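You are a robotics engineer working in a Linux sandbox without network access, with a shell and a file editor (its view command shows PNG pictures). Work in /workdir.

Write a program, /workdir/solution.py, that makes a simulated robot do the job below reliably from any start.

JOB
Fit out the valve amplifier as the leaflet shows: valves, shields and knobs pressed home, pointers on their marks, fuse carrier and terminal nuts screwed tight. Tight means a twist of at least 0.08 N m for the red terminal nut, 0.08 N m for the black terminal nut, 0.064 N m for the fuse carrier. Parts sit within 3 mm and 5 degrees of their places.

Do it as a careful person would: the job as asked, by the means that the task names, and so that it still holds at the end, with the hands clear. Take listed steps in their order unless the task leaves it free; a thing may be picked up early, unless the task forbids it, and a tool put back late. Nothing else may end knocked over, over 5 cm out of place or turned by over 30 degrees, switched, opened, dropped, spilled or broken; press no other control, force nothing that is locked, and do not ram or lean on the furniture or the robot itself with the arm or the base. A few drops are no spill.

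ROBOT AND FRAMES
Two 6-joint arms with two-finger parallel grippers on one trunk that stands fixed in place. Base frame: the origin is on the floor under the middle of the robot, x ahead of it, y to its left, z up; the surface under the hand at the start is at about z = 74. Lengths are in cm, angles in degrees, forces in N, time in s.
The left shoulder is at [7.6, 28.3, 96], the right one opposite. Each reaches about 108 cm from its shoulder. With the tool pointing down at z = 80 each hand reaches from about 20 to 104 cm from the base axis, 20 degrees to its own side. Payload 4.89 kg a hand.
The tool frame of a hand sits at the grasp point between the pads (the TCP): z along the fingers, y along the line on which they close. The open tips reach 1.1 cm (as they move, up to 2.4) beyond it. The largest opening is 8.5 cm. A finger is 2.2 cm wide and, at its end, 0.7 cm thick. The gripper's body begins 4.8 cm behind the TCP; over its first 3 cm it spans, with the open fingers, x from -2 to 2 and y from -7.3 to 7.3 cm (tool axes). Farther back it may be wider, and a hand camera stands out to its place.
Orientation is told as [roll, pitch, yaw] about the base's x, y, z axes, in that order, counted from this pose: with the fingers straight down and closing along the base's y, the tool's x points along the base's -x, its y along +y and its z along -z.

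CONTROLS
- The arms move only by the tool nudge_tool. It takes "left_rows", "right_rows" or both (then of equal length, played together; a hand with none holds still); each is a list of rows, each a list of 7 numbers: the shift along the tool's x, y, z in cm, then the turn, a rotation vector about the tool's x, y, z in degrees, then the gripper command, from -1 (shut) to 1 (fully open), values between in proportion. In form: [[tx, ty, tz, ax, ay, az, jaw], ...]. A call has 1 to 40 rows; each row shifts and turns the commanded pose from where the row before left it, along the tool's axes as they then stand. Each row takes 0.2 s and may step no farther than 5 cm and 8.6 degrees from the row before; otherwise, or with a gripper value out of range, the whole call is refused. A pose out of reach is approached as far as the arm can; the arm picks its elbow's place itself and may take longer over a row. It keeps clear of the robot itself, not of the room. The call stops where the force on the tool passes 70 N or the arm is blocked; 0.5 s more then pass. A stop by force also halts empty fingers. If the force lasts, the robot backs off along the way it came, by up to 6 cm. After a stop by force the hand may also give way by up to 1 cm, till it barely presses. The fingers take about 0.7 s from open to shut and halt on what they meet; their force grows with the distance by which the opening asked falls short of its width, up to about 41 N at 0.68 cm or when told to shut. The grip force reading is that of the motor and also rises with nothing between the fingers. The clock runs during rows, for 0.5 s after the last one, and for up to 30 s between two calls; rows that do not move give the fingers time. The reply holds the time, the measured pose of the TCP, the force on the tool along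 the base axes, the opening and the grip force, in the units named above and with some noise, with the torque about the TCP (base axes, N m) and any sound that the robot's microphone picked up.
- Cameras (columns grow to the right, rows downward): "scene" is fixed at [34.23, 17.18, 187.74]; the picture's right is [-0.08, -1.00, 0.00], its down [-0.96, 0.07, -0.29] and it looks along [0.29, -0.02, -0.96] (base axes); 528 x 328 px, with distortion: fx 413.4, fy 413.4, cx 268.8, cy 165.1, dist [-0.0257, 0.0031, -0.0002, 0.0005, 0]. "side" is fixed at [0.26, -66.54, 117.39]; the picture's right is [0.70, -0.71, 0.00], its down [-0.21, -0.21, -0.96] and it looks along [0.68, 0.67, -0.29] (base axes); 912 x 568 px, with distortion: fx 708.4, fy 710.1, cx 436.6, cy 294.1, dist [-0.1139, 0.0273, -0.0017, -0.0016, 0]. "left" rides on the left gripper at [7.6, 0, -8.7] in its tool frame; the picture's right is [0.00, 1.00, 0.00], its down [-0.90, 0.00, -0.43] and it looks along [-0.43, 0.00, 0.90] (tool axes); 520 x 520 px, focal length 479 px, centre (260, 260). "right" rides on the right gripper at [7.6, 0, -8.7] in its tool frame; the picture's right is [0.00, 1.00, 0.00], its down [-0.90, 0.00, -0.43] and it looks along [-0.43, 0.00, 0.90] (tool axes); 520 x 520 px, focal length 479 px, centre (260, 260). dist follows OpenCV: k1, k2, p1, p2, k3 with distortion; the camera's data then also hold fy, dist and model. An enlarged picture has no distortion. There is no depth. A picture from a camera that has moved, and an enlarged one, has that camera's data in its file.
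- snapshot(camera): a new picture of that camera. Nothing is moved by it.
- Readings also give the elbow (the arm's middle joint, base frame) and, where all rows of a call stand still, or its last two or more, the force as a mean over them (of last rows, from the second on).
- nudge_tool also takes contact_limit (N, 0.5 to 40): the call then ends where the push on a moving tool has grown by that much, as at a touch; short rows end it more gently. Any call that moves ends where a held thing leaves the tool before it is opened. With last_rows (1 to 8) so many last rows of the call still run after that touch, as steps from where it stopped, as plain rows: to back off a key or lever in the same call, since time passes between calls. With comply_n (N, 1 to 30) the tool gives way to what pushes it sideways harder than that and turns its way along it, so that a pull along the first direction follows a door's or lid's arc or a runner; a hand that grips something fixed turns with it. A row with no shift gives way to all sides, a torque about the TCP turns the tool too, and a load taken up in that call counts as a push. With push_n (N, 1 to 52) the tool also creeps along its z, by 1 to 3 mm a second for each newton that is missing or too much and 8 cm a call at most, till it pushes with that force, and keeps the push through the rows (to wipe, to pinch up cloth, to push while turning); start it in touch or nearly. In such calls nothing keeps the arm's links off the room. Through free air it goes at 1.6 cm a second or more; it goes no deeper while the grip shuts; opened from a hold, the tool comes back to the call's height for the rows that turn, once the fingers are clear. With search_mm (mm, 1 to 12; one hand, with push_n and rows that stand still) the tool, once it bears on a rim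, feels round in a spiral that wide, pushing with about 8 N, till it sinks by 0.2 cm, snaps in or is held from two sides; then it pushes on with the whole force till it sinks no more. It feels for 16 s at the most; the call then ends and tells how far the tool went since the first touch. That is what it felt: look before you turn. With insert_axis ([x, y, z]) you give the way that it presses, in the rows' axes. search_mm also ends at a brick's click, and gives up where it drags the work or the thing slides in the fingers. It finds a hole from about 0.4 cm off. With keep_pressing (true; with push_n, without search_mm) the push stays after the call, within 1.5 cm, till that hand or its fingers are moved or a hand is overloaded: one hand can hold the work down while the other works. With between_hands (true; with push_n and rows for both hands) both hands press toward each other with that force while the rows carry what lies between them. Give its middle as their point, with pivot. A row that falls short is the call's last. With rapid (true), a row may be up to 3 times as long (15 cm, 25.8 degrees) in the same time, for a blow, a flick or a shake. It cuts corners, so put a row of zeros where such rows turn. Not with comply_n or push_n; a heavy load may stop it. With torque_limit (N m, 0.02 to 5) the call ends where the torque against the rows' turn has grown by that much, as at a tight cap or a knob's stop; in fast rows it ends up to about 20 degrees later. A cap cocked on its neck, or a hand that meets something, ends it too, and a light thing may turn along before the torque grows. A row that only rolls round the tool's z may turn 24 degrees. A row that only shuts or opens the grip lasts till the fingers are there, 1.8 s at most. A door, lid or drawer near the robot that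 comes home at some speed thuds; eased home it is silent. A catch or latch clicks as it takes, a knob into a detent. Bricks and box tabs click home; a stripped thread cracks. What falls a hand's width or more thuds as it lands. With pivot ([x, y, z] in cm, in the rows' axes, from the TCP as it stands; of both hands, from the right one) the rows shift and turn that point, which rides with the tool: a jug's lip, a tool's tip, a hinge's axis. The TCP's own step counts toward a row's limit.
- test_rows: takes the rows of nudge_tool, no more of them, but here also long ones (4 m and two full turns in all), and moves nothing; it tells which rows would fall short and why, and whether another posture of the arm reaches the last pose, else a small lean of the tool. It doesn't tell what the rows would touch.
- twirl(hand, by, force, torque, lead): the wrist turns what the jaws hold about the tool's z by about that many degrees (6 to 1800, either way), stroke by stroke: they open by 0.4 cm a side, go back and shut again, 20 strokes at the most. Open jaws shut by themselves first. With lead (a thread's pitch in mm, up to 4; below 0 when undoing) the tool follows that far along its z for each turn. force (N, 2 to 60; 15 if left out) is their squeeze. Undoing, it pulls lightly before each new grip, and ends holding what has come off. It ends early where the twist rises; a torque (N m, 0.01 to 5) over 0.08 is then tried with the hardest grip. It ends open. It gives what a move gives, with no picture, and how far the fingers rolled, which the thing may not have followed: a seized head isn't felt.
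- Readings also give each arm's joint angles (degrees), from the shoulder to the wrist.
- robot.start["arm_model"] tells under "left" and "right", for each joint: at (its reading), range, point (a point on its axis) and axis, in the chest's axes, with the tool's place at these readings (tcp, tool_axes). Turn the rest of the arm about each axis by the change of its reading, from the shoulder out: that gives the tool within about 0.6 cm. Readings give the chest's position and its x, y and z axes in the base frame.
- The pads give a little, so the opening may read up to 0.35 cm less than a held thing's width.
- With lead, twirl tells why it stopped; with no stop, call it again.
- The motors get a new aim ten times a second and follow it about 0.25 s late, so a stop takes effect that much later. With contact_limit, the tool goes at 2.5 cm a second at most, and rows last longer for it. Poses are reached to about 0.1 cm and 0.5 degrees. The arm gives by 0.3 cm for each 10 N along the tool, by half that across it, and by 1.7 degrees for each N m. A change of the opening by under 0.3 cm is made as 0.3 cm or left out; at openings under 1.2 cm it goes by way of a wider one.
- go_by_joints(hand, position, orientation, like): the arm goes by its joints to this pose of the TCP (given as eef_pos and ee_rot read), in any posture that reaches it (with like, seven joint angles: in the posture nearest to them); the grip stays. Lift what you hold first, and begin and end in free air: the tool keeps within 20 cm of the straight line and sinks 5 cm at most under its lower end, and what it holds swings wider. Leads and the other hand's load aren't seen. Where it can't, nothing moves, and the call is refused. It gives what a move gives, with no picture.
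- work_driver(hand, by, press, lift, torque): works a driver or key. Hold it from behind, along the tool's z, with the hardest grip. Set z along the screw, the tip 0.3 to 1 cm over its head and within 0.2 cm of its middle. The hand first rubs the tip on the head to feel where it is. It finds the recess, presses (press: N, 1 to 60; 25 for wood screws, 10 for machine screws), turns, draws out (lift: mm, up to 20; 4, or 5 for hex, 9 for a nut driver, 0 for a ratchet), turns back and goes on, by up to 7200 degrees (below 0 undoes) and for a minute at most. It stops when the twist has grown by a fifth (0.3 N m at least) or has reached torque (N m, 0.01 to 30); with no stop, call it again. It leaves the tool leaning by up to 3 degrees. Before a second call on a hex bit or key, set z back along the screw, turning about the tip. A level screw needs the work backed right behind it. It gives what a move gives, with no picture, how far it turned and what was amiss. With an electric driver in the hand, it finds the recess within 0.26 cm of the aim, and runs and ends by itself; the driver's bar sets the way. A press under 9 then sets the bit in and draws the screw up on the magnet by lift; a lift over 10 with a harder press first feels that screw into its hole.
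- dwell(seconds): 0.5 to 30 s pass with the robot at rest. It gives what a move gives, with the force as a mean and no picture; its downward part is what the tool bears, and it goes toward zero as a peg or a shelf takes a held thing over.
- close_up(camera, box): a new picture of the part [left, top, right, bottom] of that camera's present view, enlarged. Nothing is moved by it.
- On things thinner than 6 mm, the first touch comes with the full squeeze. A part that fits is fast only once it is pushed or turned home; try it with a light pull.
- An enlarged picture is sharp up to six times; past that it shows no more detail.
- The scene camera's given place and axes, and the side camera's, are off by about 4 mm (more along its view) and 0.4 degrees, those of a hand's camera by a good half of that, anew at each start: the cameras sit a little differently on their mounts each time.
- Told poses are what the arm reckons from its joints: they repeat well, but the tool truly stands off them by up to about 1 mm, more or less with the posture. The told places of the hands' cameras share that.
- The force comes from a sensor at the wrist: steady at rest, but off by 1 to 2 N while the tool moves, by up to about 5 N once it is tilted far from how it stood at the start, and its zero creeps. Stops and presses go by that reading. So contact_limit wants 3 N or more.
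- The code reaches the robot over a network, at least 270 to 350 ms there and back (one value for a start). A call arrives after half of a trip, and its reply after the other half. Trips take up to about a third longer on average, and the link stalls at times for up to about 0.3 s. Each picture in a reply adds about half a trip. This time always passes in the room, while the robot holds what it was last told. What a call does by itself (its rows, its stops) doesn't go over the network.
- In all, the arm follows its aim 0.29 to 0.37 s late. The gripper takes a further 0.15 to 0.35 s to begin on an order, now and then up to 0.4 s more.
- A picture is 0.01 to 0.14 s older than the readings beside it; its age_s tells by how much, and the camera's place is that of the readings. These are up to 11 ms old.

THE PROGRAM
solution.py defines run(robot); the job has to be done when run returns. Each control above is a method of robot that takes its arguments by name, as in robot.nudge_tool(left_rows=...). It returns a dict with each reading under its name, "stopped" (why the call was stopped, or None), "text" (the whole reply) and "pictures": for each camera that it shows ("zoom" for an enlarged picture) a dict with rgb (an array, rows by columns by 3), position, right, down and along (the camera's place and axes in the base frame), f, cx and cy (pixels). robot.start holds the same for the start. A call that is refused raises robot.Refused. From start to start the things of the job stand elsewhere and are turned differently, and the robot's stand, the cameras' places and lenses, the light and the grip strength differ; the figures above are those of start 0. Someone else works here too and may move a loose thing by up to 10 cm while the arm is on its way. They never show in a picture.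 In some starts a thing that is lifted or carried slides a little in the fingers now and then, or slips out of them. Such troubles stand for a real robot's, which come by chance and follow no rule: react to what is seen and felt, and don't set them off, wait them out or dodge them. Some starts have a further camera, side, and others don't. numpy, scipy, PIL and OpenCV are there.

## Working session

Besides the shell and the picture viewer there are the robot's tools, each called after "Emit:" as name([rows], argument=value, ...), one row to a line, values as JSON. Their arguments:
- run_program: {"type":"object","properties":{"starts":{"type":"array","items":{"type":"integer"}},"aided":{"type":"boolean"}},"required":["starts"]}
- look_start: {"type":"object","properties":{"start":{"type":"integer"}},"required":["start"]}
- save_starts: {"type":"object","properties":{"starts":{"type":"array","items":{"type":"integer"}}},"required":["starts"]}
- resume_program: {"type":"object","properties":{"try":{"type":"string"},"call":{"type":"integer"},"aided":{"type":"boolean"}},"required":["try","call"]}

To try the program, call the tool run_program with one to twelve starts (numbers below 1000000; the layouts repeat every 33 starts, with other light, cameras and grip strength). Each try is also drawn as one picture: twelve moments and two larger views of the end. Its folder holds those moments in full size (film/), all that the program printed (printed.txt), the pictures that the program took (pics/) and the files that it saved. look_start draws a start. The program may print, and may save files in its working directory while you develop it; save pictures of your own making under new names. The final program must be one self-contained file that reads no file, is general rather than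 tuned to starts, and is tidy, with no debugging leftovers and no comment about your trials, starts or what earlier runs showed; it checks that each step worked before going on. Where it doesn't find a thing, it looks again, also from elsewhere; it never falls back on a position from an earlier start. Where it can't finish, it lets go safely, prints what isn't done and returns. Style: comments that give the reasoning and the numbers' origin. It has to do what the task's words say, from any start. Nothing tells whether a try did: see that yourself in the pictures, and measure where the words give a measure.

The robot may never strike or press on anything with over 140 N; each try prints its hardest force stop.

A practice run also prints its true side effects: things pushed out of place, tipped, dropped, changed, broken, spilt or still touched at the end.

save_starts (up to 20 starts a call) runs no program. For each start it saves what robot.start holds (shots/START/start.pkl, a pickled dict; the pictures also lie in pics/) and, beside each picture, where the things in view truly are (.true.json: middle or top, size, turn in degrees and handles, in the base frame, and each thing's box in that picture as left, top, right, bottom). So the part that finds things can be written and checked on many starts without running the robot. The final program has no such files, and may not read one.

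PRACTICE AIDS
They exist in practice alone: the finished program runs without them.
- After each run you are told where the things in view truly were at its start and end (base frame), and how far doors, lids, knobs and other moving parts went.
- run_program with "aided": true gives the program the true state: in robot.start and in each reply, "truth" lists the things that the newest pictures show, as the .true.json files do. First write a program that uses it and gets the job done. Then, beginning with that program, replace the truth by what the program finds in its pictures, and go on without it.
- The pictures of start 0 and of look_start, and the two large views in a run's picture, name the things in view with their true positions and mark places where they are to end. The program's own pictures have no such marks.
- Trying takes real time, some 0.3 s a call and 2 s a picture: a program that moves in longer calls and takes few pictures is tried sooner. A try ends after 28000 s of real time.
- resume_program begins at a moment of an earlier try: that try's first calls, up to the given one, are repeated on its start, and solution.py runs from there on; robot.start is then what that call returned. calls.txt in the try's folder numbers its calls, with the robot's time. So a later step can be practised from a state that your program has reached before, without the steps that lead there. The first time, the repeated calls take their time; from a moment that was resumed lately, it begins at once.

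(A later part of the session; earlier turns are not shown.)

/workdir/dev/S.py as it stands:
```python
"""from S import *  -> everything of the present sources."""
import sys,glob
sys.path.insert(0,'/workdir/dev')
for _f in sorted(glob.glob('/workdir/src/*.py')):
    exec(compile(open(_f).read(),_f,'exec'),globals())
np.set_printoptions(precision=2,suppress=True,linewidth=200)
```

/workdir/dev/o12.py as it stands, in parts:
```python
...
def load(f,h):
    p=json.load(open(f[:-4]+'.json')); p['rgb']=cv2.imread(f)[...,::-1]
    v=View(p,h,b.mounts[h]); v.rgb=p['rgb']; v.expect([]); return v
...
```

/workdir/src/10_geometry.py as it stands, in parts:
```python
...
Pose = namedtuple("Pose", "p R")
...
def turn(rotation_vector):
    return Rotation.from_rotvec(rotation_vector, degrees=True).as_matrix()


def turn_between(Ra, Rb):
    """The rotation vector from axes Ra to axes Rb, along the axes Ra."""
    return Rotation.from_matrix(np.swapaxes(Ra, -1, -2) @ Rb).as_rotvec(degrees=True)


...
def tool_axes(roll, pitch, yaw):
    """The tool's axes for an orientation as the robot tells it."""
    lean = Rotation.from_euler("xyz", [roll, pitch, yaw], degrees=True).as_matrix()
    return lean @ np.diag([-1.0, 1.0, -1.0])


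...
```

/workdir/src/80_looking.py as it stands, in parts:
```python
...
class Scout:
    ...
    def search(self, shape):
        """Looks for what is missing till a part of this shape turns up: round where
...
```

```bash
cd /workdir; grep -c . runs/012_*/notes.txt; grep -h -E "TROUBLE|SKIP|end real" runs/012_*/notes.txt; sed -n 1,150p runs/012_start0/notes.txt | cut -c1-230
```

```text
runs/012_start0/notes.txt:635
runs/012_start12/notes.txt:638
runs/012_start2/notes.txt:604
runs/012_start23/notes.txt:647
[52 t121] TROUBLE the fingers shut to 0.0 cm on the red terminal nut
[208 t826] TROUBLE the left arm fell short of where it was sent
[218 t844] TROUBLE the left arm fell short of where it was sent
[218 t844] TROUBLE the left arm fell short of where it was sent
[218 t844] SKIPPED
[285 t967] TROUBLE the left arm fell short of where it was sent
[294 t984] TROUBLE the left arm fell short of where it was sent
[294 t984] TROUBLE the left arm fell short of where it was sent
[294 t984] SKIPPED
[445 t1312] TROUBLE the left arm fell short of where it was sent
[454 t1329] TROUBLE the left arm fell short of where it was sent
[454 t1329] TROUBLE the left arm fell short of where it was sent
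[454 t1329] SKIPPED
[540 t1518] TROUBLE the power valve has slipped out of the fingers
[574 t1588] end real 2860 cpu 53
[229 t872] TROUBLE the left arm fell short of where it was sent
[243 t897] TROUBLE the left arm fell short of where it was sent
[244 t900] TROUBLE the left arm fell short of where it was sent
[244 t900] SKIPPED
[387 t1247] TROUBLE the right arm fell short of where it was sent
[387 t1247] TROUBLE the right arm fell short of where it was sent
[387 t1247] SKIPPED
[427 t1341] TROUBLE the left arm fell short of where it was sent
[436 t1358] TROUBLE the left arm fell short of where it was sent
[436 t1358] TROUBLE the left arm fell short of where it was sent
[436 t1358] SKIPPED
[574 t1672] end real 3096 cpu 59
[109 t575] TROUBLE the fuse carrier has slipped out of the fingers
[130 t631] TROUBLE the hand met something on its way to the fuse carrier
[143 t667] TROUBLE the hand met something on its way to the fuse carrier
[143 t667] TROUBLE the hand met something on its way to the fuse carrier
[143 t667] SKIPPED
[178 t742] TROUBLE the right arm fell short of where it was sent
[187 t760] TROUBLE the right arm fell short of where it was sent
[187 t760] TROUBLE the right arm fell short of where it was sent
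[187 t760] SKIPPED
[303 t1029] TROUBLE the right arm fell short of where it was sent
[312 t1047] TROUBLE the right arm fell short of where it was sent
[312 t1047] TROUBLE the right arm fell short of where it was sent
[312 t1047] SKIPPED
[348 t1141] TROUBLE the right arm fell short of where it was sent
[355 t1156] TROUBLE the right arm fell short of where it was sent
[355 t1156] TROUBLE the right arm fell short of where it was sent
[355 t1156] SKIPPED
[544 t1589] end real 2946 cpu 52
[168 t746] TROUBLE the fingers shut to 0.0 cm on the pointer knob
[363 t1200] TROUBLE the left arm fell short of where it was sent
[372 t1217] TROUBLE the left arm fell short of where it was sent
[372 t1217] TROUBLE the left arm fell short of where it was sent
[372 t1217] SKIPPED
[414 t1319] TROUBLE the left arm fell short of where it was sent
[423 t1337] TROUBLE the left arm fell short of where it was sent
[423 t1337] TROUBLE the left arm fell short of where it was sent
[423 t1337] SKIPPED
[586 t1722] end real 2939 cpu 53
[1 t4]     . nudge r  [ 32.98 -58.02 104.01] F [ 0.1 -0.1  0.4] w 8.53 right joints allow a turn about the tool's z of: [230.0, -120.0]
[2 t7]     . nudge l  [ 47.56  12.87 104.9 ] F [ 0.2 -0.5  1.8] w 8.53 left joints allow a turn about the tool's z of: [140.0, -200.0]
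[4 t11]     . nudge l  [67.23  9.21 95.84] F [-0.1  0.2 -0.4] w 8.53 left joints allow a turn about the tool's z of: [190.0, -160.0]
[6 t15]     . nudge l  [67.63  4.12 93.27] F [0.1 0.7 0.7] w 8.53 left joints allow a turn about the tool's z of: [120.0, -230.0]
[8 t22]     . nudge l  [66.63 20.09 90.05] F [ 1.   1.4 -3.6] w 8.53 left joints allow a turn about the tool's z of: [250.0, -90.0]
[10 t25]     . nudge l  [ 76.7   34.9  101.88] F [ 0.8  1.6 -3.6] w 8.53 left joints allow a turn about the tool's z of: [280.0, -60.0]
[12 t28]     . nudge l  [ 79.38  49.17 103.78] F [ 0.6  1.2 -3.3] w 8.53 left joints allow a turn about the tool's z of: [270.0, -80.0]
[14 t30]     . nudge l  [ 68.46  49.24 104.89] F [ 1.   1.3 -2.8] w 8.53 left joints allow a turn about the tool's z of: [260.0, -80.0]
[16 t33]     . nudge l  [ 46.45  43.3  104.88] F [ 0.8  1.  -2.5] w 8.53 left joints allow a turn about the tool's z of: [250.0, -90.0]
[18 t36]     . nudge l  [ 53.53  32.46 100.45] F [ 0.6  1.7 -3.4] w 8.53 left joints allow a turn about the tool's z of: [240.0, -110.0]
[20 t41]     . nudge l  [ 33.06  58.   104.02] F [ 0.7  0.  -0.4] w 8.53 left joints allow a turn about the tool's z of: [120.0, -230.0]
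[21 t45]     . nudge r  [ 49.12 -10.45 104.66] F [ 0.  -1.   0.2] w 8.53 right joints allow a turn about the tool's z of: [150.0, -190.0]
[23 t48]     . nudge r  [67.22 -0.74 95.98] F [0.3 0.  0.2] w 8.53 right joints allow a turn about the tool's z of: [150.0, -200.0]
[25 t52]     . nudge r  [67.7   0.99 93.32] F [ 1.9 -0.6  0.4] w 8.53 right joints allow a turn about the tool's z of: [220.0, -120.0]
[27 t59]     . nudge r  [ 66.69 -14.91  90.11] F [-1.4  2.3 -1.8] w 8.53 right joints allow a turn about the tool's z of: [80.0, -260.0]
[29 t62]     . nudge r  [ 76.69 -29.89 101.92] F [-1.2  2.1 -1.6] w 8.53 right joints allow a turn about the tool's z of: [60.0, -280.0]
[31 t65]     . nudge r  [ 79.31 -44.03 103.72] F [-1.1  1.7 -1.9] w 8.53 right joints allow a turn about the tool's z of: [70.0, -270.0]
[33 t67]     . nudge r  [ 68.47 -44.11 104.96] F [-0.7  0.3 -1.8] w 8.53 right joints allow a turn about the tool's z of: [70.0, -270.0]
[35 t70]     . nudge r  [ 46.53 -38.16 104.93] F [-0.1  1.4 -1. ] w 8.53 right joints allow a turn about the tool's z of: [80.0, -260.0]
[37 t73]     . nudge r  [ 53.55 -27.35 100.45] F [-0.6  1.7 -1.5] w 8.53 right joints allow a turn about the tool's z of: [100.0, -240.0]
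[38 t73] calibrate 0.78 [72.94  2.95 73.91] yaw -0.13
[38 t73] leaflet 0.73 [14.97 -2.71  0.  ]
[38 t73] find_parts 15 of 15 
[38 t73] == 0 red terminal nut -> red post
[39 t97]     . nudge r  [ 32.95 -57.9  103.99] F [ 0.6 -0.4 -0.8] w 8.53 right joints allow a turn about the tool's z of: [230.0, -120.0]
[40 t100]     . nudge l  [49.36 31.61 84.14] F [ 0.5  0.7 -1.4] w 8.53 left joints allow a turn about the tool's z of: [150.0, -190.0]
[42 t104]     . nudge l  [51.18 22.41 83.64] F [-0.2 -0.3  2.5] w 8.53 left joints allow a turn about the tool's z of: [200.0, -140.0]
[43 t104]   measured(2) 0.78 red terminal nut [50.59 27.56 74.71] ax[-0.  0.  1.] moved 0.09 mark 0.50
[43 t104]   plan left slant 0 cost 0.2 w 1.96/3.06 straight True
[44 t107]     . nudge l  [50.58 27.57 81.84] F [-0.1 -0.3 -0.1] w 3.1 left joints allow a turn about the tool's z of: [170.0, -170.0]
[45 t107]   confirm [ 0.02  0.   -0.  ] 0.1 merit 0.78
[46 t109]     . nudge l  [50.6  27.68 81.73] F [ 0.3  0.  -0.4] w 3.1 left joints allow a turn about the tool's z of: [170.0, -170.0]
[47 t110]     . nudge l  [50.46 27.55 81.84] F [ 0.6  0.  -0.4] w 3.1 left joints allow a turn about the tool's z of: [170.0, -170.0]
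[48 t112]     . nudge l  [50.56 27.56 81.83] F [ 0.3  0.3 -0.2] w 3.1 left joints allow a turn about the tool's z of: [170.0, -170.0]
[49 t116]     . nudge l  [50.61 27.63 76.73] F [-0.2  0.1  0.3] w 3.1 left joints allow a turn about the tool's z of: [170.0, -170.0]
[50 t117]     . nudge l  [50.61 27.63 76.73] F [-0.1 -0.1  0.3] w 0.0 left joints allow a turn about the tool's z of: [170.0, -170.0]
[51 t119]     . nudge l  [50.61 27.63 76.73] F [-0.1 -0.1  0.4] w 3.1 left joints allow a turn about the tool's z of: [170.0, -170.0]
[52 t121]     . nudge l  [50.5  27.57 81.79] F [ 0.3  0.7 -0.5] w 3.1 left joints allow a turn about the tool's z of: [170.0, -170.0]
[52 t121] TROUBLE the fingers shut to 0.0 cm on the red terminal nut
[53 t123]     . nudge l  [47.87 27.58 84.66] F [ 0.5  0.3 -0.8] w 3.1 left joints allow a turn about the tool's z of: [170.0, -170.0]
[55 t128]     . nudge l  [52.13 35.34 81.32] F [ 0.9 -0.1 -2.9] w 8.53 left joints allow a turn about the tool's z of: [210.0, -130.0]
[56 t128]   measured(2) 0.06 red terminal nut [51.6  27.97 74.79] ax[ 0.12 -0.21  0.97] moved 1.07 mark 0.50
[56 t128] find_parts 1 of 1 red terminal nut [45.22 20.07 74.7 ] ax[0. 0. 1.]
[57 t130]     . nudge l  [46.66 27.9  81.38] F [ 1.5  0.4 -2.4] w 8.53 left joints allow a turn about the tool's z of: [220.0, -130.0]
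[59 t134]     . nudge l  [51.24 20.03 83.16] F [ 0.3 -1.6  1.7] w 8.53 left joints allow a turn about the tool's z of: [240.0, -100.0]
[60 t134]   measured(2) 0.76 red terminal nut [45.23 20.07 74.71] ax[-0.  0.  1.] moved 0.01 mark 0.50
[60 t134]   plan left slant 0 cost 0.2 w 1.96/3.06 straight True
[61 t138]     . nudge l  [45.19 20.07 81.81] F [ 0.5  0.3 -0.2] w 3.02 left joints allow a turn about the tool's z of: [180.0, -160.0]
[62 t138]   confirm [ 0.01 -0.01 -0.  ] 0.0 merit 0.79
[63 t140]     . nudge l  [45.19 20.07 81.81] F [0.4 0.4 0. ] w 3.02 left joints allow a turn about the tool's z of: [180.0, -160.0]
[64 t142]     . nudge l  [45.19 20.17 81.71] F [ 0.3 -0.1  0.1] w 3.02 left joints allow a turn about the tool's z of: [180.0, -160.0]
[65 t143]     . nudge l  [45.18 20.07 81.81] F [ 0.1  0.2 -0.5] w 3.02 left joints allow a turn about the tool's z of: [180.0, -160.0]
[66 t147]     . nudge l  [45.16 20.09 76.71] F [0.4 0.1 0.1] w 3.02 left joints allow a turn about the tool's z of: [180.0, -160.0]
[67 t148]     . nudge l  [45.16 20.09 76.71] F [0.  0.3 0.4] w 1.94 left joints allow a turn about the tool's z of: [180.0, -160.0]
[67 t148]   take w 1.94 off 0.01 0.00
[68 t150]     . nudge l  [45.22 20.07 81.79] F [ 0.3  0.1 -0.6] w 1.94 left joints allow a turn about the tool's z of: [180.0, -160.0]
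[69 t155]     . nudge l  [79.82 -3.97 87.31] F [0.2 0.3 0.5] w 1.94 left joints allow a turn about the tool's z of: [190.0, -150.0]
[70 t157]     . nudge l  [79.71 -4.05 87.32] F [0.1 0.4 0.2] w 1.94 left joints allow a turn about the tool's z of: [190.0, -150.0]
[71 t158]     . nudge l  [79.7  -4.07 87.25] F [0.1 0.5 0.4] w 1.94 left joints allow a turn about the tool's z of: [190.0, -150.0]
[72 t160]     . nudge l  [79.71 -4.04 86.18] F [ 0.2 -0.1  0.3] w 1.94 left joints allow a turn about the tool's z of: [190.0, -150.0]
[73 t160]   seat shift [-0.1  -0.   -0.04]
[73 t160]   in_hand foot [-0.08 -0.02  2.79] d [-0.04 -0.02  0.02] turn [ 0.1 -0.4  0. ] edges 0.81
[74 t162]     . nudge l  [79.7  -4.05 86.28] F [0.  0.3 0.3] w 1.94 left joints allow a turn about the tool's z of: [190.0, -150.0]
[75 t163]     . nudge l  [79.72 -4.05 86.19] F [0.1 0.1 0.4] w 1.94 left joints allow a turn about the tool's z of: [190.0, -150.0]
[76 t164]     . nudge l  [79.72 -4.05 86.2 ] F [ 0.4 -0.1  0.2] w 1.94 left joints allow a turn about the tool's z of: [190.0, -150.0]
[77 t168]     . nudge l  [79.75 -4.04 84.13] F [0.4 0.  0.8] w 1.94 left joints allow a turn about the tool's z of: [190.0, -150.0]; stopped in row 14 (left hand): the force on the tool changed by as much as was asked; the command
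[78 t233]     . twirl l {'by': 1800} [79.75 -4.03 83.77] F [0.1 0.  0. ] w 2.99 fingers rolled: 1070.0; strokes: 7
[79 t294]     . twirl l {'by': 1800} [79.83 -4.04 83.65] F [-0.3  0.1  0.4] w 2.95 fingers rolled: 900.0; strokes: 6
[80 t328]     . twirl l {'by': 1800} [79.74 -4.02 83.62] F [-0.6  0.3  0.1] w 2.84 fingers rolled: 182.0; strokes: 4; stopped: the twist at the wrist rose to the torque asked for
[81 t330]     . nudge l  [79.76 -4.03 88.6 ] F [-0.4  0.3 -0.1] w 2.84 left joints allow a turn about the tool's z of: [180.0, -160.0]
[82 t330]   seat shift [-0.08  0.01 -0.03]
[82 t330]   on_seat [ 0.01 -0.01 -0.02] tilt 0.3 yaw -0.1 edges 0.81
[82 t330] == 1 black terminal nut -> black post
[83 t336]     . nudge l  [67.72 29.24 82.71] F [ 0.3 -1.2  1.4] w 2.84 left joints allow a turn about the tool's z of: [220.0, -130.0]
[85 t340]     . nudge l  [61.47 32.07 83.57] F [ 0.5  0.2 -1.7] w 8.53 left joints allow a turn about the tool's z of: [170.0, -170.0]
[86 t340]   measured(2) 0.65 black terminal nut [61.23 25.64 75.52] ax[0. 0. 1.] moved 0.02 mark 0.50
[86 t340]   plan left slant 0 cost 0.2 w 1.96/3.06 straight True
[87 t343]     . nudge l  [61.25 25.62 82.63] F [-0.8  0.8  0.3] w 3.02 left joints allow a turn about the tool's z of: [170.0, -170.0]
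[88 t343]   confirm [ 0.01  0.02 -0.  ] 0.1 merit 0.71
[89 t345]     . nudge l  [61.18 25.73 82.64] F [-0.7  0.1  0.2] w 3.02 left joints allow a turn about the tool's z of: [170.0, -170.0]
[90 t347]     . nudge l  [61.18 25.74 82.52] F [0.  0.3 0.1] w 3.02 left joints allow a turn about the tool's z of: [170.0, -170.0]
[91 t348]     . nudge l  [61.15 25.65 82.64] F [-0.3  0.6  0.3] w 3.02 left joints allow a turn about the tool's z of: [170.0, -170.0]
[92 t352]     . nudge l  [61.16 25.66 77.52] F [-0.2  0.6  0.5] w 3.02 left joints allow a turn about the tool's z of: [170.0, -170.0]
[93 t353]     . nudge l  [61.16 25.65 77.53] F [-0.3  0.7  0.7] w 1.94 left joints allow a turn about the tool's z of: [170.0, -170.0]
[93 t353]   take w 1.94 off 0.04 0.00
[94 t356]     . nudge l  [61.22 25.65 82.64] F [-0.8  0.4 -0.2] w 1.94 left joints allow a turn about the tool's z of: [170.0, -170.0]
[95 t360]     . nudge l  [ 79.86 -10.02  87.33] F [-0.6  0.5  0.2] w 1.94 left joints allow a turn about the tool's z of: [200.0, -140.0]
[96 t362]     . nudge l  [ 79.62 -10.02  87.25] F [-0.3  0.6  0.2] w 1.94 left joints allow a turn about the tool's z of: [200.0, -140.0]
[97 t363]     . nudge l  [ 79.7  -10.13  87.23] F [-0.6  0.4  0.1] w 1.94 left joints allow a turn about the tool's z of: [200.0, -140.0]
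[98 t364]     . nudge l  [79.72 -9.98 87.32] F [-0.6  0.7 -0.3] w 1.94 left joints allow a turn about the tool's z of: [200.0, -140.0]
[99 t366]     . nudge l  [ 79.71 -10.1   86.22] F [-0.4  0.1  0.4] w 1.94 left joints allow a turn about the tool's z of: [200.0, -140.0]
[100 t366]   seat shift [-0.08  0.01 -0.03]
[100 t366]   in_hand foot [-0.06 -0.01  2.81] d [-0.05 -0.01  0.05] turn [ 0.1 -0.5  0. ] edges 0.87
[101 t368]     . nudge l  [79.7  -9.98 86.2 ] F [0.  0.3 0.2] w 1.94 left joints allow a turn about the tool's z of: [200.0, -140.0]
[102 t369]     . nudge l  [ 79.69 -10.08  86.31] F [-0.4  0.2  0.3] w 1.94 left joints allow a turn about the tool's z of: [200.0, -140.0]
[103 t370]     . nudge l  [79.79 -9.96 86.3 ] F [-0.6  0.1  0. ] w 1.94 left joints allow a turn about the tool's z of: [200.0, -140.0]
[104 t374]     . nudge l  [ 79.76 -10.02  84.13] F [-0.4 -0.2  0.9] w 1.94 left joints allow a turn about the tool's z of: [200.0, -140.0]; stopped in row 14 (left hand): the force on the tool changed by as much as was asked; the 
[105 t438]     . twirl l {'by': 1800} [79.79 -9.99 83.87] F [-0.6 -0.1 -0.2] w 2.95 fingers rolled: 1080.0; strokes: 7
[106 t501]     . twirl l {'by': 1800} [ 79.78 -10.02  83.64] F [-0.8  0.7  0.1] w 2.95 fingers rolled: 900.0; strokes: 6
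[107 t526]     . twirl l {'by': 1800} [79.83 -9.98 83.55] F [-0.4  0.1  0. ] w 2.84 fingers rolled: 129.0; strokes: 3; stopped: the twist at the wrist rose to the torque asked for
[108 t528]     . nudge l  [79.75 -9.97 88.63] F [-0.2  0.2 -0.8] w 2.84 left joints allow a turn about the tool's z of: [90.0, -250.0]
[109 t528]   seat shift [-0.09 -0.   -0.03]
[109 t528]   on_seat [-0.01 -0.01 -0.08] tilt 0.4 yaw -0.1 edges 0.81
[109 t528] == 2 fuse carrier -> fuse holder
[110 t534]     . nudge l  [69.19 45.53 82.51] F [-0.5 -1.7  3.7] w 2.84 left joints allow a turn about the tool's z of: [100.0, -240.0]
[112 t540]     . nudge l  [57.77 53.39 81.69] F [ 0.7  1.9 -3.8] w 8.53 left joints allow a turn about the tool's z of: [170.0, -170.0]
[113 t540]   measured(2) 0.60 fuse carrier [62.63 47.39 74.88] ax[-1.   -0.06 -0.01] moved 0.10 mark 0.50
[113 t540]   plan left slant 45 cost 2.6 w 1.77/2.37 straight True
[114 t547]     . nudge l  [60.63 47.22 81.56] F [ 0.2  2.7 -2.1] w 2.41 left joints allow a turn about the tool's z of: [330.0, -10.0]
[115 t547]   confirm [ 0.   -0.03 -0.  ] 0.4 merit 0.54
[116 t548]     . nudge l  [60.51 47.36 81.58] F [ 0.1  2.3 -2.2] w 2.41 left joints allow a turn about the tool's z of: [330.0, -10.0]
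[117 t550]     . nudge l  [60.52 47.36 81.57] F [ 0.2  2.5 -2.4] w 2.41 left joints allow a turn about the tool's z of: [330.0, -10.0]
[118 t551]     . nudge l  [60.62 47.23 81.56] F [ 0.   2.9 -2.5] w 2.41 left joints allow a turn about the tool's z of: [330.0, -10.0]
[119 t555]     . nudge l  [60.6  47.34 76.51] F [ 0.2  2.6 -2.2] w 2.41 left joints allow a turn about the tool's z of: [330.0, -10.0]
[120 t557]     . nudge l  [60.6  47.34 76.5 ] F [ 0.   2.8 -2.5] w 1.73 left joints allow a turn about the tool's z of: [330.0, -10.0]
[120 t557]   take w 1.73 off 0.02 0.01
[121 t559]     . nudge l  [60.53 47.34 81.6 ] F [-0.3  2.7 -3.3] w 1.73 left joints allow a turn about the tool's z of: [330.0, -10.0]
[122 t566]     . nudge l  [65.36 18.64 88.08] F [ 0.8  2.1 -3.7] w 1.73 left joints allow a turn about the tool's z of: [110.0, -230.0]
[123 t568]     . nudge l  [65.39 18.64 88.18] F [ 0.3  2.1 -3.9] w 1.73 left joints allow a turn about the tool's z of: [110.0, -230.0]
[124 t569]     . nudge l  [65.29 18.63 88.1 ] F [ 0.3  2.1 -3.5] w 1.73 left joints allow a turn about the tool's z of: [110.0, -230.0]
[125 t570]     . nudge l  [65.28 18.66 88.2 ] F [ 0.4  1.9 -3.6] w 1.73 left joints allow a turn about the tool's z of: [110.0, -230.0]
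[126 t572]     . nudge l  [65.38 18.66 87.13] F [ 0.2  1.8 -3.8] w 1.73 left joints allow a turn about the tool's z of: [110.0, -230.0]
[127 t572]   seat shift [-0.12  0.08 -0.01]
[127 t572]   in_hand foot [ 1.39 -0.04  3.85] d [-0.06 -0.04  0.04] turn [-0.2 -1.3  0.2] edges 0.80
[128 t574]     . nudge l  [65.47 18.61 87.24] F [ 0.6  1.5 -3.8] w 1.73 left joints allow a turn about the tool's z of: [110.0, -230.0]
[129 t575]     . nudge l  [65.45 18.63 87.1 ] F [ 0.8  2.  -3.5] w 1.73 left joints allow a turn about the tool's z of: [110.0, -230.0]
[130 t576]     . nudge l  [65.58 18.52 87.2 ] F [ 0.3  1.8 -3.7] w 1.73 left joints allow a turn about the tool's z of: [110.0, -230.0]
[131 t579]     . nudge l  [65.52 18.53 85.78] F [ 0.5  1.6 -3.5] w 1.73 left joints allow a turn about the tool's z of: [110.0, -230.0]; stopped in row 10 (left hand): the force on the tool changed by as much as was asked; the com
[132 t599]     . nudge l {'push_n': 7} [65.42 18.56 84.17] F [-7.1  3.  -0.3] w 1.73 left joints allow a turn about the tool's z of: [120.0, -220.0]; the left tool went since the first touch: [-0.07, -0.02, -0.04]
[133 t601]     . nudge l  [65.42 18.56 84.18] F [ 0.4  1.7 -3.7] w 2.41 left joints allow a turn about the tool's z of: [120.0, -220.0]
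[134 t603]     . nudge l  [65.67 18.56 89.08] F [ 0.3  1.9 -4.1] w 2.41 left joints allow a turn about the tool's z of: [120.0, -220.0]
[135 t603]   seat shift [-0.16  0.07 -0.01]
[135 t603]   on_seat [ 0.01 -0.03  0.29] tilt 0.7 yaw -0.1 edges 0.78
[136 t609]     . nudge l  [66.16 17.16 90.51] F [-0.6  0.2 -0.1] w 2.41 left joints allow a turn about the tool's z of: [260.0, -90.0]
[137 t611]     . nudge l  [66.17 17.17 90.52] F [-0.3  0.2  0.1] w 2.92 left joints allow a turn about the tool's z of: [260.0, -90.0]
[138 t611]   seat shift [-0.09  0.   -0.  ]
[139 t613]     . nudge l  [66.28 17.16 89.99] F [-0.8  0.2 -0.1] w 2.92 left joints allow a turn about the tool's z of: [260.0, -90.0]
[140 t614]     . nudge l  [66.26 17.26 90.01] F [-0.4  0.4  0. ] w 2.92 left joints allow a turn about the tool's z of: [260.0, -90.0]
[141 t615]     . nudge l  [66.25 17.13 90.11] F [-0.2  0.5  0.1] w 2.92 left joints allow a turn about the tool's z of: [260.0, -90.0]
[142 t620]     . nudge l  [66.28 17.19 85.05] F [-0.6 -0.1 -0.2] w 2.92 left joints allow a turn about the tool's z of: [260.0, -90.0]
[143 t679]     . twirl l {'by': 1800} [66.27 17.21 84.72] F [-0.6  0.2 -0.4] w 2.63 fingers rolled: 700.0; strokes: 7; stopped: the twist at the wrist rose to the torque asked for
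[144 t681]     . nudge l  [66.27 17.2  89.73] F [-0.6  0.5 -1. ] w 2.63 left joints allow a turn about the tool's z of: [190.0, -150.0]
[145 t681]   seat shift [-0.11  0.02 -0.04]
[145 t681]   on_seat [-0.01 -0.    0.11] tilt 0.8 yaw -0.1 edges 0.75
[145 t681] == 3 pointer knob -> volume shaft
[146 t686]     . nudge l  [ 32.89  57.92 103.93] F [-0.2 -0.4 -0.6] w 2.63 left joints allow a turn about the tool's z of: [120.0, -230.0]
[147 t689]     . nudge r  [ 58.42 -33.19  85.55] F [ 0.2  0.7 -0.7] w 8.53 right joints allow a turn about the tool's z of: [180.0, -160.0]
[149 t693]     . nudge r  [ 63.39 -25.34  84.15] F [ 2.1 -0.9  0.6] w 8.53 right joints allow a turn about the tool's z of: [150.0, -200.0]
[150 t693]   measured(2) 0.65 pointer knob [ 60.76 -30.79  75.69] ax[ 0. -0.  1.] moved 0.06 mark 1.00
[150 t693]   plan left slant 0 cost 0.1 w 2.47/3.57 straight True
```

```bash
cd /workdir; cat > dev/n.py <<'E'
"""n.py run [from to] [-v]: compact notes"""
import sys,re,glob
a=[x for x in sys.argv[1:] if x!='-v']; v='-v' in sys.argv
lo,hi=(int(a[1]),int(a[2])) if len(a)>2 else (0,10**9)
for l in open(glob.glob(f'/workdir/runs/{a[0]}')[0]+'/notes.txt'):
    m=re.match(r'\[(\d+) ',l)
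    if m and not lo<=int(m[1])<=hi: continue
    l=re.sub(r"(left|right) joints allow a turn about the tool's z of: \[[^\]]*\];? ?",'',l.rstrip())
    l=re.sub(r"stopped in row (\d+) \(\w+ hand\): the force on the tool changed by as much as was asked.*",r'TOUCH r\1',l)
    l=re.sub(r'the \w+ tool went since the first touch','went',l); l=re.sub(' +',' ',l)
    if not v and re.search(r' w [\d.]+ ?$',l) and 'nudge' in l and 'push' not in l: continue
    print(l[:250])
E
python dev/n.py 012_start0 146 300
cat > dev/cmd.py <<'E'
from S import *
import pickle
log=pickle.load(open(sys.argv[1]+'/log.pkl','rb')); h='left'; C=None
for k,(c,a,r,*_) in enumerate(log[:int(sys.argv[2])]):
    if h+'_eef_pos' not in r: continue
    M=Pose(np.array(r[h+'_eef_pos']),tool_axes(*r[h+'_ee_rot']))
    if C is None or c=='twirl' or r['stopped'] or 'push_n' in a: C=M; print(k+1,'reset'); continue
    if h+'_rows' in a:
        for row in a[h+'_rows']: C=Pose(C.p+C.R@row[:3],C.R@turn(np.array(row[3:6])))
        print(k+1,len(a[h+'_rows']),M.p-C.p,turn_between(C.R,M.R).round(1),end=' | ')
E
python dev/cmd.py runs/012_start0 104
```

```text
[150 t693] measured(2) 0.65 pointer knob [ 60.76 -30.79 75.69] ax[ 0. -0. 1.] moved 0.06 mark 1.00
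[150 t693] plan left slant 0 cost 0.1 w 2.47/3.57 straight True
[153 t704] confirm [ 0.19 -0.07 -0. ] 0.0 merit 0.71
[156 t712] take w 2.45 off -0.04 -0.00
[163 t722] seat shift [-0.1 0.02 -0.06]
[163 t722] in_hand foot [-0.22 -0.01 3.16] d [-0.19 -0.01 0.33] turn [-0.2 -1.9 1. ] edges 0.90
[167 t730] . nudge l [ 66.36 -10.31 84.26] F [-0.1 0.4 -0.2] w 2.45 TOUCH r13
[168 t737] . nudge l {'push_n': 30} [ 66.42 -10.22 83.12] F [-0.3 0.1 1.6] w 2.45 went: [0.02, 0.11, -1.14]; heard: snap; stopped in row 8 (left hand): it sank and bears again, or is held from two sides; the commanded pose is now the measure
[171 t740] seat shift [-0.09 0. -0.05]
[171 t740] on_seat [0.02 0.02 0.04] tilt 0.2 yaw 0.8 edges 0.70
[171 t740] == 4 pointer knob -> treble shaft
[176 t754] measured(2) 0.66 pointer knob [ 56.18 -11.61 75.67] ax[-0. 0. 1.] moved 0.04 mark 1.00
[176 t754] plan left slant 0 cost 0.1 w 2.47/3.57 straight True
[179 t765] confirm [ 0.16 -0.01 -0. ] 0.1 merit 0.70
[184 t775] take w 2.48 off 0.09 0.00
[191 t787] seat shift [-0.1 0.02 -0.05]
[191 t787] in_hand foot [-0.02 -0.01 2.86] d [-0. -0.01 0.03] turn [-0. 0.2 0.3] edges 0.84
[195 t795] . nudge l [66.35 -4.72 84.1 ] F [ 0.7 -0.8 -0.5] w 2.48 TOUCH r12
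[196 t804] . nudge l {'push_n': 30} [66.45 -4.81 83.07] F [ 0.1 -0.4 0.8] w 2.48 went: [0.03, -0.05, -0.12]; heard: snap; stopped in row 8 (left hand): it sank and bears again, or is held from two sides; the commanded pose is now the measur
[199 t807] seat shift [-0.09 0.04 -0.05]
[199 t807] on_seat [ 0.03 -0.02 1.5 ] tilt 0.3 yaw 61.9 edges 0.67
[202 t812] seat shift [-0.09 0.01 -0.05]
[207 t824] . nudge l {'push_n': 47} [66.44 -4.88 84.43] F [-11. 7.1 45.8] w 0.0 
[208 t826] TROUBLE the left arm fell short of where it was sent
[212 t830] seat shift [-0.12 0.02 -0.04]
[217 t842] . nudge l {'push_n': 47} [66.4 -4.81 84.44] F [-9.9 6.3 46.2] w 0.0 
[218 t844] TROUBLE the left arm fell short of where it was sent
[218 t844] TROUBLE the left arm fell short of where it was sent
[218 t844] SKIPPED
[218 t844] == 5 pointer knob -> bass shaft
[223 t852] measured(2) 0.62 pointer knob [50.08 2.33 74.92] ax[ 0. -0. 1.] moved 0.18 mark 1.00
[223 t852] plan left slant 0 cost 0.5 w 2.47/3.57 straight True
[225 t855] confirm [ 0.02 -0.01 -0. ] 0.1 merit 0.59
[230 t865] take w 2.45 off -0.00 -0.00
[237 t876] seat shift [-0.15 0.02 -0.04]
[237 t876] in_hand foot [-0.05 -0. 2.77] d [-0.06 -0. -0.01] turn [-0. -0.6 0.2] edges 0.86
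[241 t883] . nudge l [66.42 0.55 84.05] F [ 0.1 -0.6 0.4] w 2.45 TOUCH r12
[242 t887] . nudge l {'push_n': 30} [66.43 0.57 83.05] F [0.9 0.5 0.8] w 2.45 went: [0.01, 0.04, -1.02]; heard: snap; stopped in row 8 (left hand): it sank and bears again, or is held from two sides; the commanded pose is now the measure
[245 t891] seat shift [-0.12 0.01 -0.03]
[245 t891] on_seat [0.02 0.01 0. ] tilt 0.1 yaw 0.1 edges 0.72
[245 t891] == 6 small valve -> left preamp socket
[249 t898] measured(2) 0.50 small valve [69.06 36.45 79. ] ax[-0. -0. 1.] moved 0.11 mark 0.50
[249 t898] plan left slant 0 cost 0.0 w 2.1/3.20 straight True
[255 t910] confirm [-0.06 -0.04 -0. ] 1.0 merit 0.52
[260 t920] take w 2.09 off -0.08 -0.00
[267 t932] seat shift [-0.12 0.03 -0.04]
[267 t932] in_hand foot [-0.23 0.08 3.64] d [-0.16 0.08 -0.05] turn [-1. -2.4 -0. ] edges 0.65
[271 t939] . nudge l [66.26 11.83 84.51] F [2.8 1.3 0.6] w 2.02 TOUCH r11
[272 t944] . nudge l {'push_n': 30} [66.3 11.83 83.82] F [-0.3 -0.3 2.2] w 2.02 went: [0.04, 0.04, -0.63]; heard: snap; stopped in row 8 (left hand): it sank and bears again, or is held from two sides; the commanded pose is now the measure
[275 t947] seat shift [-0.11 0.02 -0.04]
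[275 t947] on_seat [0.02 0. 0.22] tilt 1.0 yaw -0.1 edges 0.65
[279 t953] seat shift [-0.13 0.03 -0.05]
[284 t965] . nudge l {'push_n': 47} [66.42 11.78 87.97] F [-7.9 0.3 47.2] w 0.0 
[285 t967] TROUBLE the left arm fell short of where it was sent
[288 t970] seat shift [-0.14 0.03 -0.04]
[293 t982] . nudge l {'push_n': 47} [66.6 11.84 87.92] F [-5.2 -1.2 46.5] w 0.0 
[294 t984] TROUBLE the left arm fell short of where it was sent
[294 t984] TROUBLE the left arm fell short of where it was sent
[294 t984] SKIPPED
[294 t984] == 7 small valve -> right preamp socket
[299 t996] measured(2) 0.54 small valve [ 68.88 -22. 78.84] ax[0. 0. 1.] moved 0.07 mark 0.50
[299 t996] plan left slant 0 cost 0.0 w 2.1/3.20 straight True
1 reset
2 11 [-0.01  0.02  0.02] [ 0.1 -0.1 -0.1] | 4 11 [0.05 0.05 0.03] [ 0.2  0.1 -0.2] | 6 15 [-0.04  0.03 -0.01] [0.1 0.2 0.1] | 8 29 [-0.07  0.13  0.02] [-0.   0.2  0.1] | 10 8 [-0.06  0.08  0.04] [-0.   0.2 -0.1] | 12 6 [-0.08  0.1  -0.02] [ 0.1 -0.2 -0.2] | 14 5 [-0.07  0.05  0.  ] [ 0.1 -0.2 -0.2] | 16 8 [-0.05  0.02  0.01] [ 0.  -0.2 -0.2] | 18 8 [-0.06  0.06 -0.02] [ 0.1 -0.1 -0.1] | 20 15 [-0.09 -0.01  0.02] [-0.1  0.1 -0.2] | 40 11 [-0.11 -0.03 -0.02] [-0.1 -0.1 -0.2] | 42 10 [-0.06 -0.03  0.  ] [ 0.1 -0.   0.2] | 44 7 [-0.06 -0.02  0.04] [ 0.1 -0.   0.1] | 46 2 [-0.02  0.06 -0.04] [-0.  -0.1 -0.1] | 47 2 [-0.12  0.01 -0.  ] [-0.2 -0.1 -0.2] | 48 2 [-0.13 -0.03  0.02] [ 0.1 -0.1  0.1] | 49 15 [-0.07  0.   -0.05] [-0.1 -0.1 -0. ] | 50 1 [-0.07  0.   -0.05] [-0.  -0.1 -0. ] | 51 1 [-0.07  0.   -0.05] [-0.1 -0.1 -0. ] | 52 6 [-0.14 -0.04 -0.07] [ 0.2 -0.  -0.2] | 53 4 [-0.12 -0.02 -0.09] [ 0.  -0.1 -0.3] | 55 16 [-0.1  -0.04 -0.11] [ 0.2  0.  -0.1] | 57 5 [-0.11 -0.04 -0.06] [ 0.  -0.2 -0.1] | 59 10 [-0.04 -0.03 -0.1 ] [0.1 0.1 0. ] | 61 13 [-0.07 -0.03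 -0.1 ] [-0.2 -0.2  0. ] | 63 2 [-0.07 -0.07 -0.07] [ 0.1 -0.1 -0.1] | 64 2 [-0.07 -0.   -0.14] [-0.1 -0.2 -0.2] | 65 2 [-0.08 -0.04 -0.12] [ 0.2 -0.2 -0.3] | 66 15 [-0.09 -0.07 -0.19] [-0.1 -0.2 -0.4] | 67 1 [-0.09 -0.07 -0.19] [-0.1 -0.2 -0.4] | 68 6 [-0.07 -0.12 -0.18] [ 0.1  0.2 -0. ] | 69 20 [ 0.05 -0.   -0.22] [ 0.  0. -0.] | 70 2 [ 0.03  0.01 -0.15] [-0.1 -0.2 -0.1] | 71 2 [ 0.   -0.   -0.14] [-0.2 -0.4 -0.1] | 72 3 [-0.01  0.02 -0.21] [ 0.2  0.  -0.2] | 74 2 [-0.02 -0.01 -0.16] [ 0.1 -0.1 -0.2] | 75 2 [-0.01 -0.05 -0.21] [ 0.  -0.2 -0.2] | 76 2 [ 0.   -0.08 -0.24] [-0.1 -0.3 -0.1] | 77 reset
78 reset
79 reset
80 reset
81 6 [ 0.02 -0.01 -0.02] [0. 0. 0.] | 83 19 [-0.1   0.03  0.06] [-0.   0.  -0.1] | 85 11 [-0.09 -0.04  0.08] [-0.   0.1 -0.3] | 87 9 [-0.06 -0.05  0.09] [-0.2  0.1  0.1] | 89 2 [-0.06 -0.01  0.13] [-0.4  0.1  0. ] | 90 2 [-0.06  0.03  0.04] [-0.2  0.3  0. ] | 91 2 [-0.09 -0.01  0.07] [0.1 0.4 0. ] | 92 15 [-0.15 -0.05 -0.02] [ 0. -0.  0.] | 93 1 [-0.15 -0.06 -0.01] [ 0. -0.  0.] | 94 6 [-0.11 -0.1   0.02] [-0.2  0.  -0. ] | 95 20 [ 0.05 -0.07 -0.04] [-0.1  0.1 -0. ] | 96 2 [-0.05 -0.03 -0.03] [-0.   0.2 -0.1] | 97 2 [-0.06 -0.1  -0.05] [ 0.1  0.3 -0.1] | 98 2 [-0.06 -0.02  0.02] [ 0.3 -0.1 -0.1] | 99 3 [-0.06 -0.06 -0.01] [-0.1  0.  -0.2] | 101 2 [-0.07 -0.02 -0.08] [ 0.   0.1 -0.2] | 102 2 [-0.09 -0.07 -0.04] [ 0.2  0.1 -0.2] | 103 2 [-0.01 -0.01 -0.01] [-0.2  0.1 -0.2] | 104 reset
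```

```bash
cd /workdir; python dev/n.py 012_start0 300 600 | grep -v "seat shift" | cut -c1-190
```

```text
[306 t1014] confirm [ 0.19 -0.04 -0. ] 0.7 merit 0.55
[311 t1024] take w 2.09 off 0.05 -0.01
[318 t1034] in_hand foot [-0.06 -0.01 3.68] d [-0.06 -0.01 -0.02] turn [-0.2 -1.2 -0. ] edges 0.62
[322 t1042] . nudge l [66.31 6.41 84.33] F [ 0. -0.5 0.8] w 2.09 TOUCH r12
[323 t1049] . nudge l {'push_n': 30} [66.3 6.4 83.7] F [-2.6 0.1 1.7] w 2.09 went: [0.02, -0.01, -0.58]; heard: snap; stopped in row 8 (left hand): it sank and bears again, or is held from t
[326 t1052] on_seat [0.04 0.03 0.03] tilt 1.4 yaw -0.1 edges 0.70
[326 t1052] == 8 valve shield -> left preamp socket
[331 t1062] measured(2) 0.64 valve shield [61.45 35.99 76.19] ax[ 1. 0.01 -0. ] moved 0.04 mark 0.63
[331 t1062] plan left slant 30 cost 1.1 w 2.77/3.87 straight True
[333 t1067] confirm [-0.01 -0.04 0. ] 0.3 merit 0.54
[338 t1077] take w 2.74 off 0.02 0.00
[345 t1090] in_hand foot [ 0.53 -0.05 3.15] d [-0.06 -0.05 0.01] turn [ 0.2 -0.6 -0.1] edges 0.86
[349 t1100] . nudge l [66.11 12.75 83.87] F [ 0.5 0. -2.2] w 2.74 TOUCH r23
[350 t1104] . nudge l {'push_n': 30} [65.99 12.85 82.92] F [-2.2 1.3 -2.2] w 2.74 went: [-0.12, 0.08, -0.93]; heard: snap; stopped in row 8 (left hand): it sank and bears again, or is held f
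[353 t1108] on_seat [-0.01 0.02 -0.1 ] tilt 0.6 yaw -0.1 edges 0.72
[353 t1108] == 9 valve shield -> right preamp socket
[359 t1123] measured(2) 0.57 valve shield [ 76.73 -36.85 76.08] ax[-0.94 -0.35 -0. ] moved 0.04 mark 0.89
[359 t1123] plan right slant 60 cost 1.3 w 2.77/3.87 straight True
[361 t1128] confirm [-0.04 0. -0. ] 0.2 merit 0.59
[366 t1138] take w 2.74 off 0.00 0.00
[373 t1152] in_hand foot [ 1.48 -0. 2.79] d [-0.11 -0. 0.15] turn [-0.2 -1.4 0.3] edges 0.76
[377 t1162] . nudge r [64.58 6.46 83.54] F [2.1 2.5 0.2] w 2.74 TOUCH r24
[378 t1168] . nudge r {'push_n': 30} [64.59 6.4 82.5 ] F [-1.3 1.1 -1.1] w 2.74 went: [0.06, -0.07, -0.98]; heard: snap; stopped in row 8 (right hand): it sank and bears again, or is held fr
[381 t1172] on_seat [ 0.05 -0.04 -0.08] tilt 0.6 yaw -0.1 edges 0.79
[381 t1172] == 10 rectifier valve -> rectifier socket
[387 t1188] measured(2) 0.56 rectifier valve [83.75 47.04 75.85] ax[0.9 0.43 0.06] moved 0.04 mark 0.50
[387 t1188] plan left slant 60 cost 1.7 w 4.18/5.28 straight True
[389 t1194] confirm [ 0. -0.01 0. ] 0.1 merit 0.58
[394 t1205] take w 4.18 off 0.01 0.00
[401 t1219] in_hand foot [ 6.29 -0.03 4.8 ] d [ 0.1 -0.03 -0.13] turn [ 0. 0.1 -0. ] edges 0.71
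[404 t1226] . nudge l [71.83 16.8 88.73] F [ 1.5 0.8 -4. ] w 4.1 TOUCH r12
[405 t1230] . nudge l {'push_n': 30} [71.79 16.87 87.87] F [ 0.4 1.8 -3.8] w 4.1 went: [-0.02, 0.05, -0.82]; heard: snap; stopped in row 8 (left hand): it sank and bears again, or is held fr
[408 t1234] on_seat [ 0.02 -0.07 0.02] tilt 0.3 yaw -0.1 edges 0.60
[408 t1234] == 11 power valve -> power socket 1
[413 t1246] measured(2) 0.56 power valve [91.25 35.15 75.55] ax[ 0.5 0.86 -0.03] moved 0.24 mark 0.50
[413 t1246] plan left slant 60 cost 2.4 w 2.9/4.00 straight True
[415 t1251] confirm [-0.02 -0.03 -0.01] 0.8 merit 0.58
[420 t1261] take w 2.77 off -0.04 0.00
[427 t1275] in_hand foot [ 5.16 -0.05 5.43] d [-0.07 -0.05 0.1 ] turn [ 0.1 -0.3 -0.1] edges 0.60
[431 t1282] . nudge l [70.37 8.12 88.22] F [ 0.5 1.5 -2.5] w 2.77 TOUCH r11
[432 t1287] . nudge l {'push_n': 30} [70.21 8.02 87.09] F [ 0.4 2.1 -0.7] w 2.77 went: [-0.09, -0.11, -0.9]; heard: snap; stopped in row 8 (left hand): it sank and bears again, or is held fr
[435 t1290] on_seat [0.27 0.06 0.18] tilt 3.2 yaw -0.2 edges 0.66
[444 t1310] . nudge l {'push_n': 47} [72.38 9.08 92.14] F [-1.1 4.1 46.4] w 0.0 
[445 t1312] TROUBLE the left arm fell short of where it was sent
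[453 t1327] . nudge l {'push_n': 47} [72.14 8.96 92.14] F [-7.2 3.1 47.3] w 0.0 
[454 t1329] TROUBLE the left arm fell short of where it was sent
[454 t1329] TROUBLE the left arm fell short of where it was sent
[454 t1329] SKIPPED
[454 t1329] == 12 power valve -> power socket 2
[458 t1337] measured(2) 0.61 power valve [74.08 27.31 76.37] ax[ 0.11 -0.99 -0.03] moved 0.06 mark 0.50
[458 t1337] plan left slant 90 cost 1.3 w 2.9/4.00 straight False
[460 t1344] confirm [ 0.01 0. -0.01] 0.5 merit 0.52
[465 t1354] take w 2.77 off 0.03 0.00
[469 t1368] . nudge l [46.9 0.53 77.68] F [-0.5 -1.1 -0.2] w 2.77 TOUCH r8
[475 t1378] measured(2) 0.53 power valve [45.5 -0.35 75.5 ] ax[ 0.92 0.39 -0.05] moved 0.48 mark 0.50
[475 t1378] plan left slant 45 cost 1.0 w 2.9/4.00 straight True
[477 t1382] confirm [-0.01 0.01 -0.01] 0.4 merit 0.59
[482 t1392] take w 2.88 off -0.03 -0.00
[489 t1406] in_hand foot [3.57 0. 4.9 ] d [ 0.19 0. -0.31] turn [-0.2 3. 0.2] edges 0.66
[493 t1413] . nudge l [71.22 2.43 87.09] F [-0.1 0.8 -0.9] w 2.88 TOUCH r10
[494 t1418] . nudge l {'push_n': 30} [71.1 2.21 86.01] F [-0.1 1.2 0.4] w 2.88 went: [-0.11, -0.19, -1.07]; heard: snap; stopped in row 8 (left hand): it sank and bears again, or is held fro
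[497 t1422] on_seat [-0. -0.1 -0.05] tilt 0.9 yaw -0.1 edges 0.64
[497 t1422] == 13 power valve -> power socket 3
[503 t1438] measured(2) 0.54 power valve [ 78.83 -22.03 79.89] ax[ 0. -0. 1.] moved 0.07 mark 0.50
[503 t1438] plan right slant 0 cost 0.0 w 2.9/4.00 straight True
[506 t1448] confirm [ 0.05 -0.01 -0. ] 0.4 merit 0.51
[511 t1458] take w 2.88 off 0.02 -0.00
[518 t1469] in_hand foot [-0. 0. 6.41] d [0.02 0. 0.03] turn [-0.1 0.1 -0. ] edges 0.67
[522 t1476] . nudge r [72.13 -2.78 87.43] F [-0.1 1. -0.3] w 2.88 TOUCH r11
[523 t1480] . nudge r {'push_n': 30} [72.17 -2.79 86.42] F [-0.9 -0.3 2.1] w 2.88 went: [0.03, -0.02, -0.79]; heard: snap; stopped in row 8 (right hand): it sank and bears again, or is held 
[526 t1484] on_seat [-0.05 -0.07 0.09] tilt 1.2 yaw -0.1 edges 0.65
[526 t1484] == 14 power valve -> power socket 4
[531 t1495] measured(2) 0.57 power valve [ 83.48 -34.81 76.25] ax[-0.36 -0.93 -0.04] moved 0.04 mark 0.50
[531 t1495] plan right slant 60 cost 1.1 w 2.9/4.00 straight True
[533 t1504] confirm [ 0. -0.05 -0.01] 0.5 merit 0.63
[538 t1514] take w 2.88 off 0.03 0.00
[540 t1518] . nudge r [ 83.44 -35.51 95.46] F [-1. 1.9 -1.2] w 0.0 stopped in row 5 (right hand): the held thing left the tool; the commanded pose is now the measured one
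[540 t1518] TROUBLE the power valve has slipped out of the fingers
[546 t1529] find_parts 1 of 1 power valve [ 82.22 -36.74 76.29] ax[-1. -0.08 -0.01]
[550 t1537] measured(2) 0.63 power valve [ 82.21 -36.75 76.27] ax[-1. -0.08 -0.02] moved 0.03 mark 0.50
[550 t1537] plan right slant 60 cost 1.4 w 2.9/4.00 straight True
[552 t1541] confirm [ 0.01 0.03 -0.01] 0.0 merit 0.55
[557 t1551] take w 2.77 off -0.04 -0.01
[564 t1565] in_hand foot [5.16 0.02 4.65] d [ 0.01 0.02 -0.11] turn [-0.1 1. 0.3] edges 0.66
[568 t1573] . nudge r [70.56 -8.75 87.79] F [ 1.4 3. -2.5] w 2.77 TOUCH r11
[569 t1577] . nudge r {'push_n': 30} [70.4 -8.82 86.72] F [ 1. 2.7 -0.4] w 2.77 went: [-0.11, -0.05, -0.82]; heard: snap; stopped in row 8 (right hand): it sank and bears again, or is held f
[572 t1580] on_seat [ 0.11 -0.03 0.02] tilt 1.4 yaw -0.1 edges 0.69
[574 t1588] end real 2860 cpu 53
```

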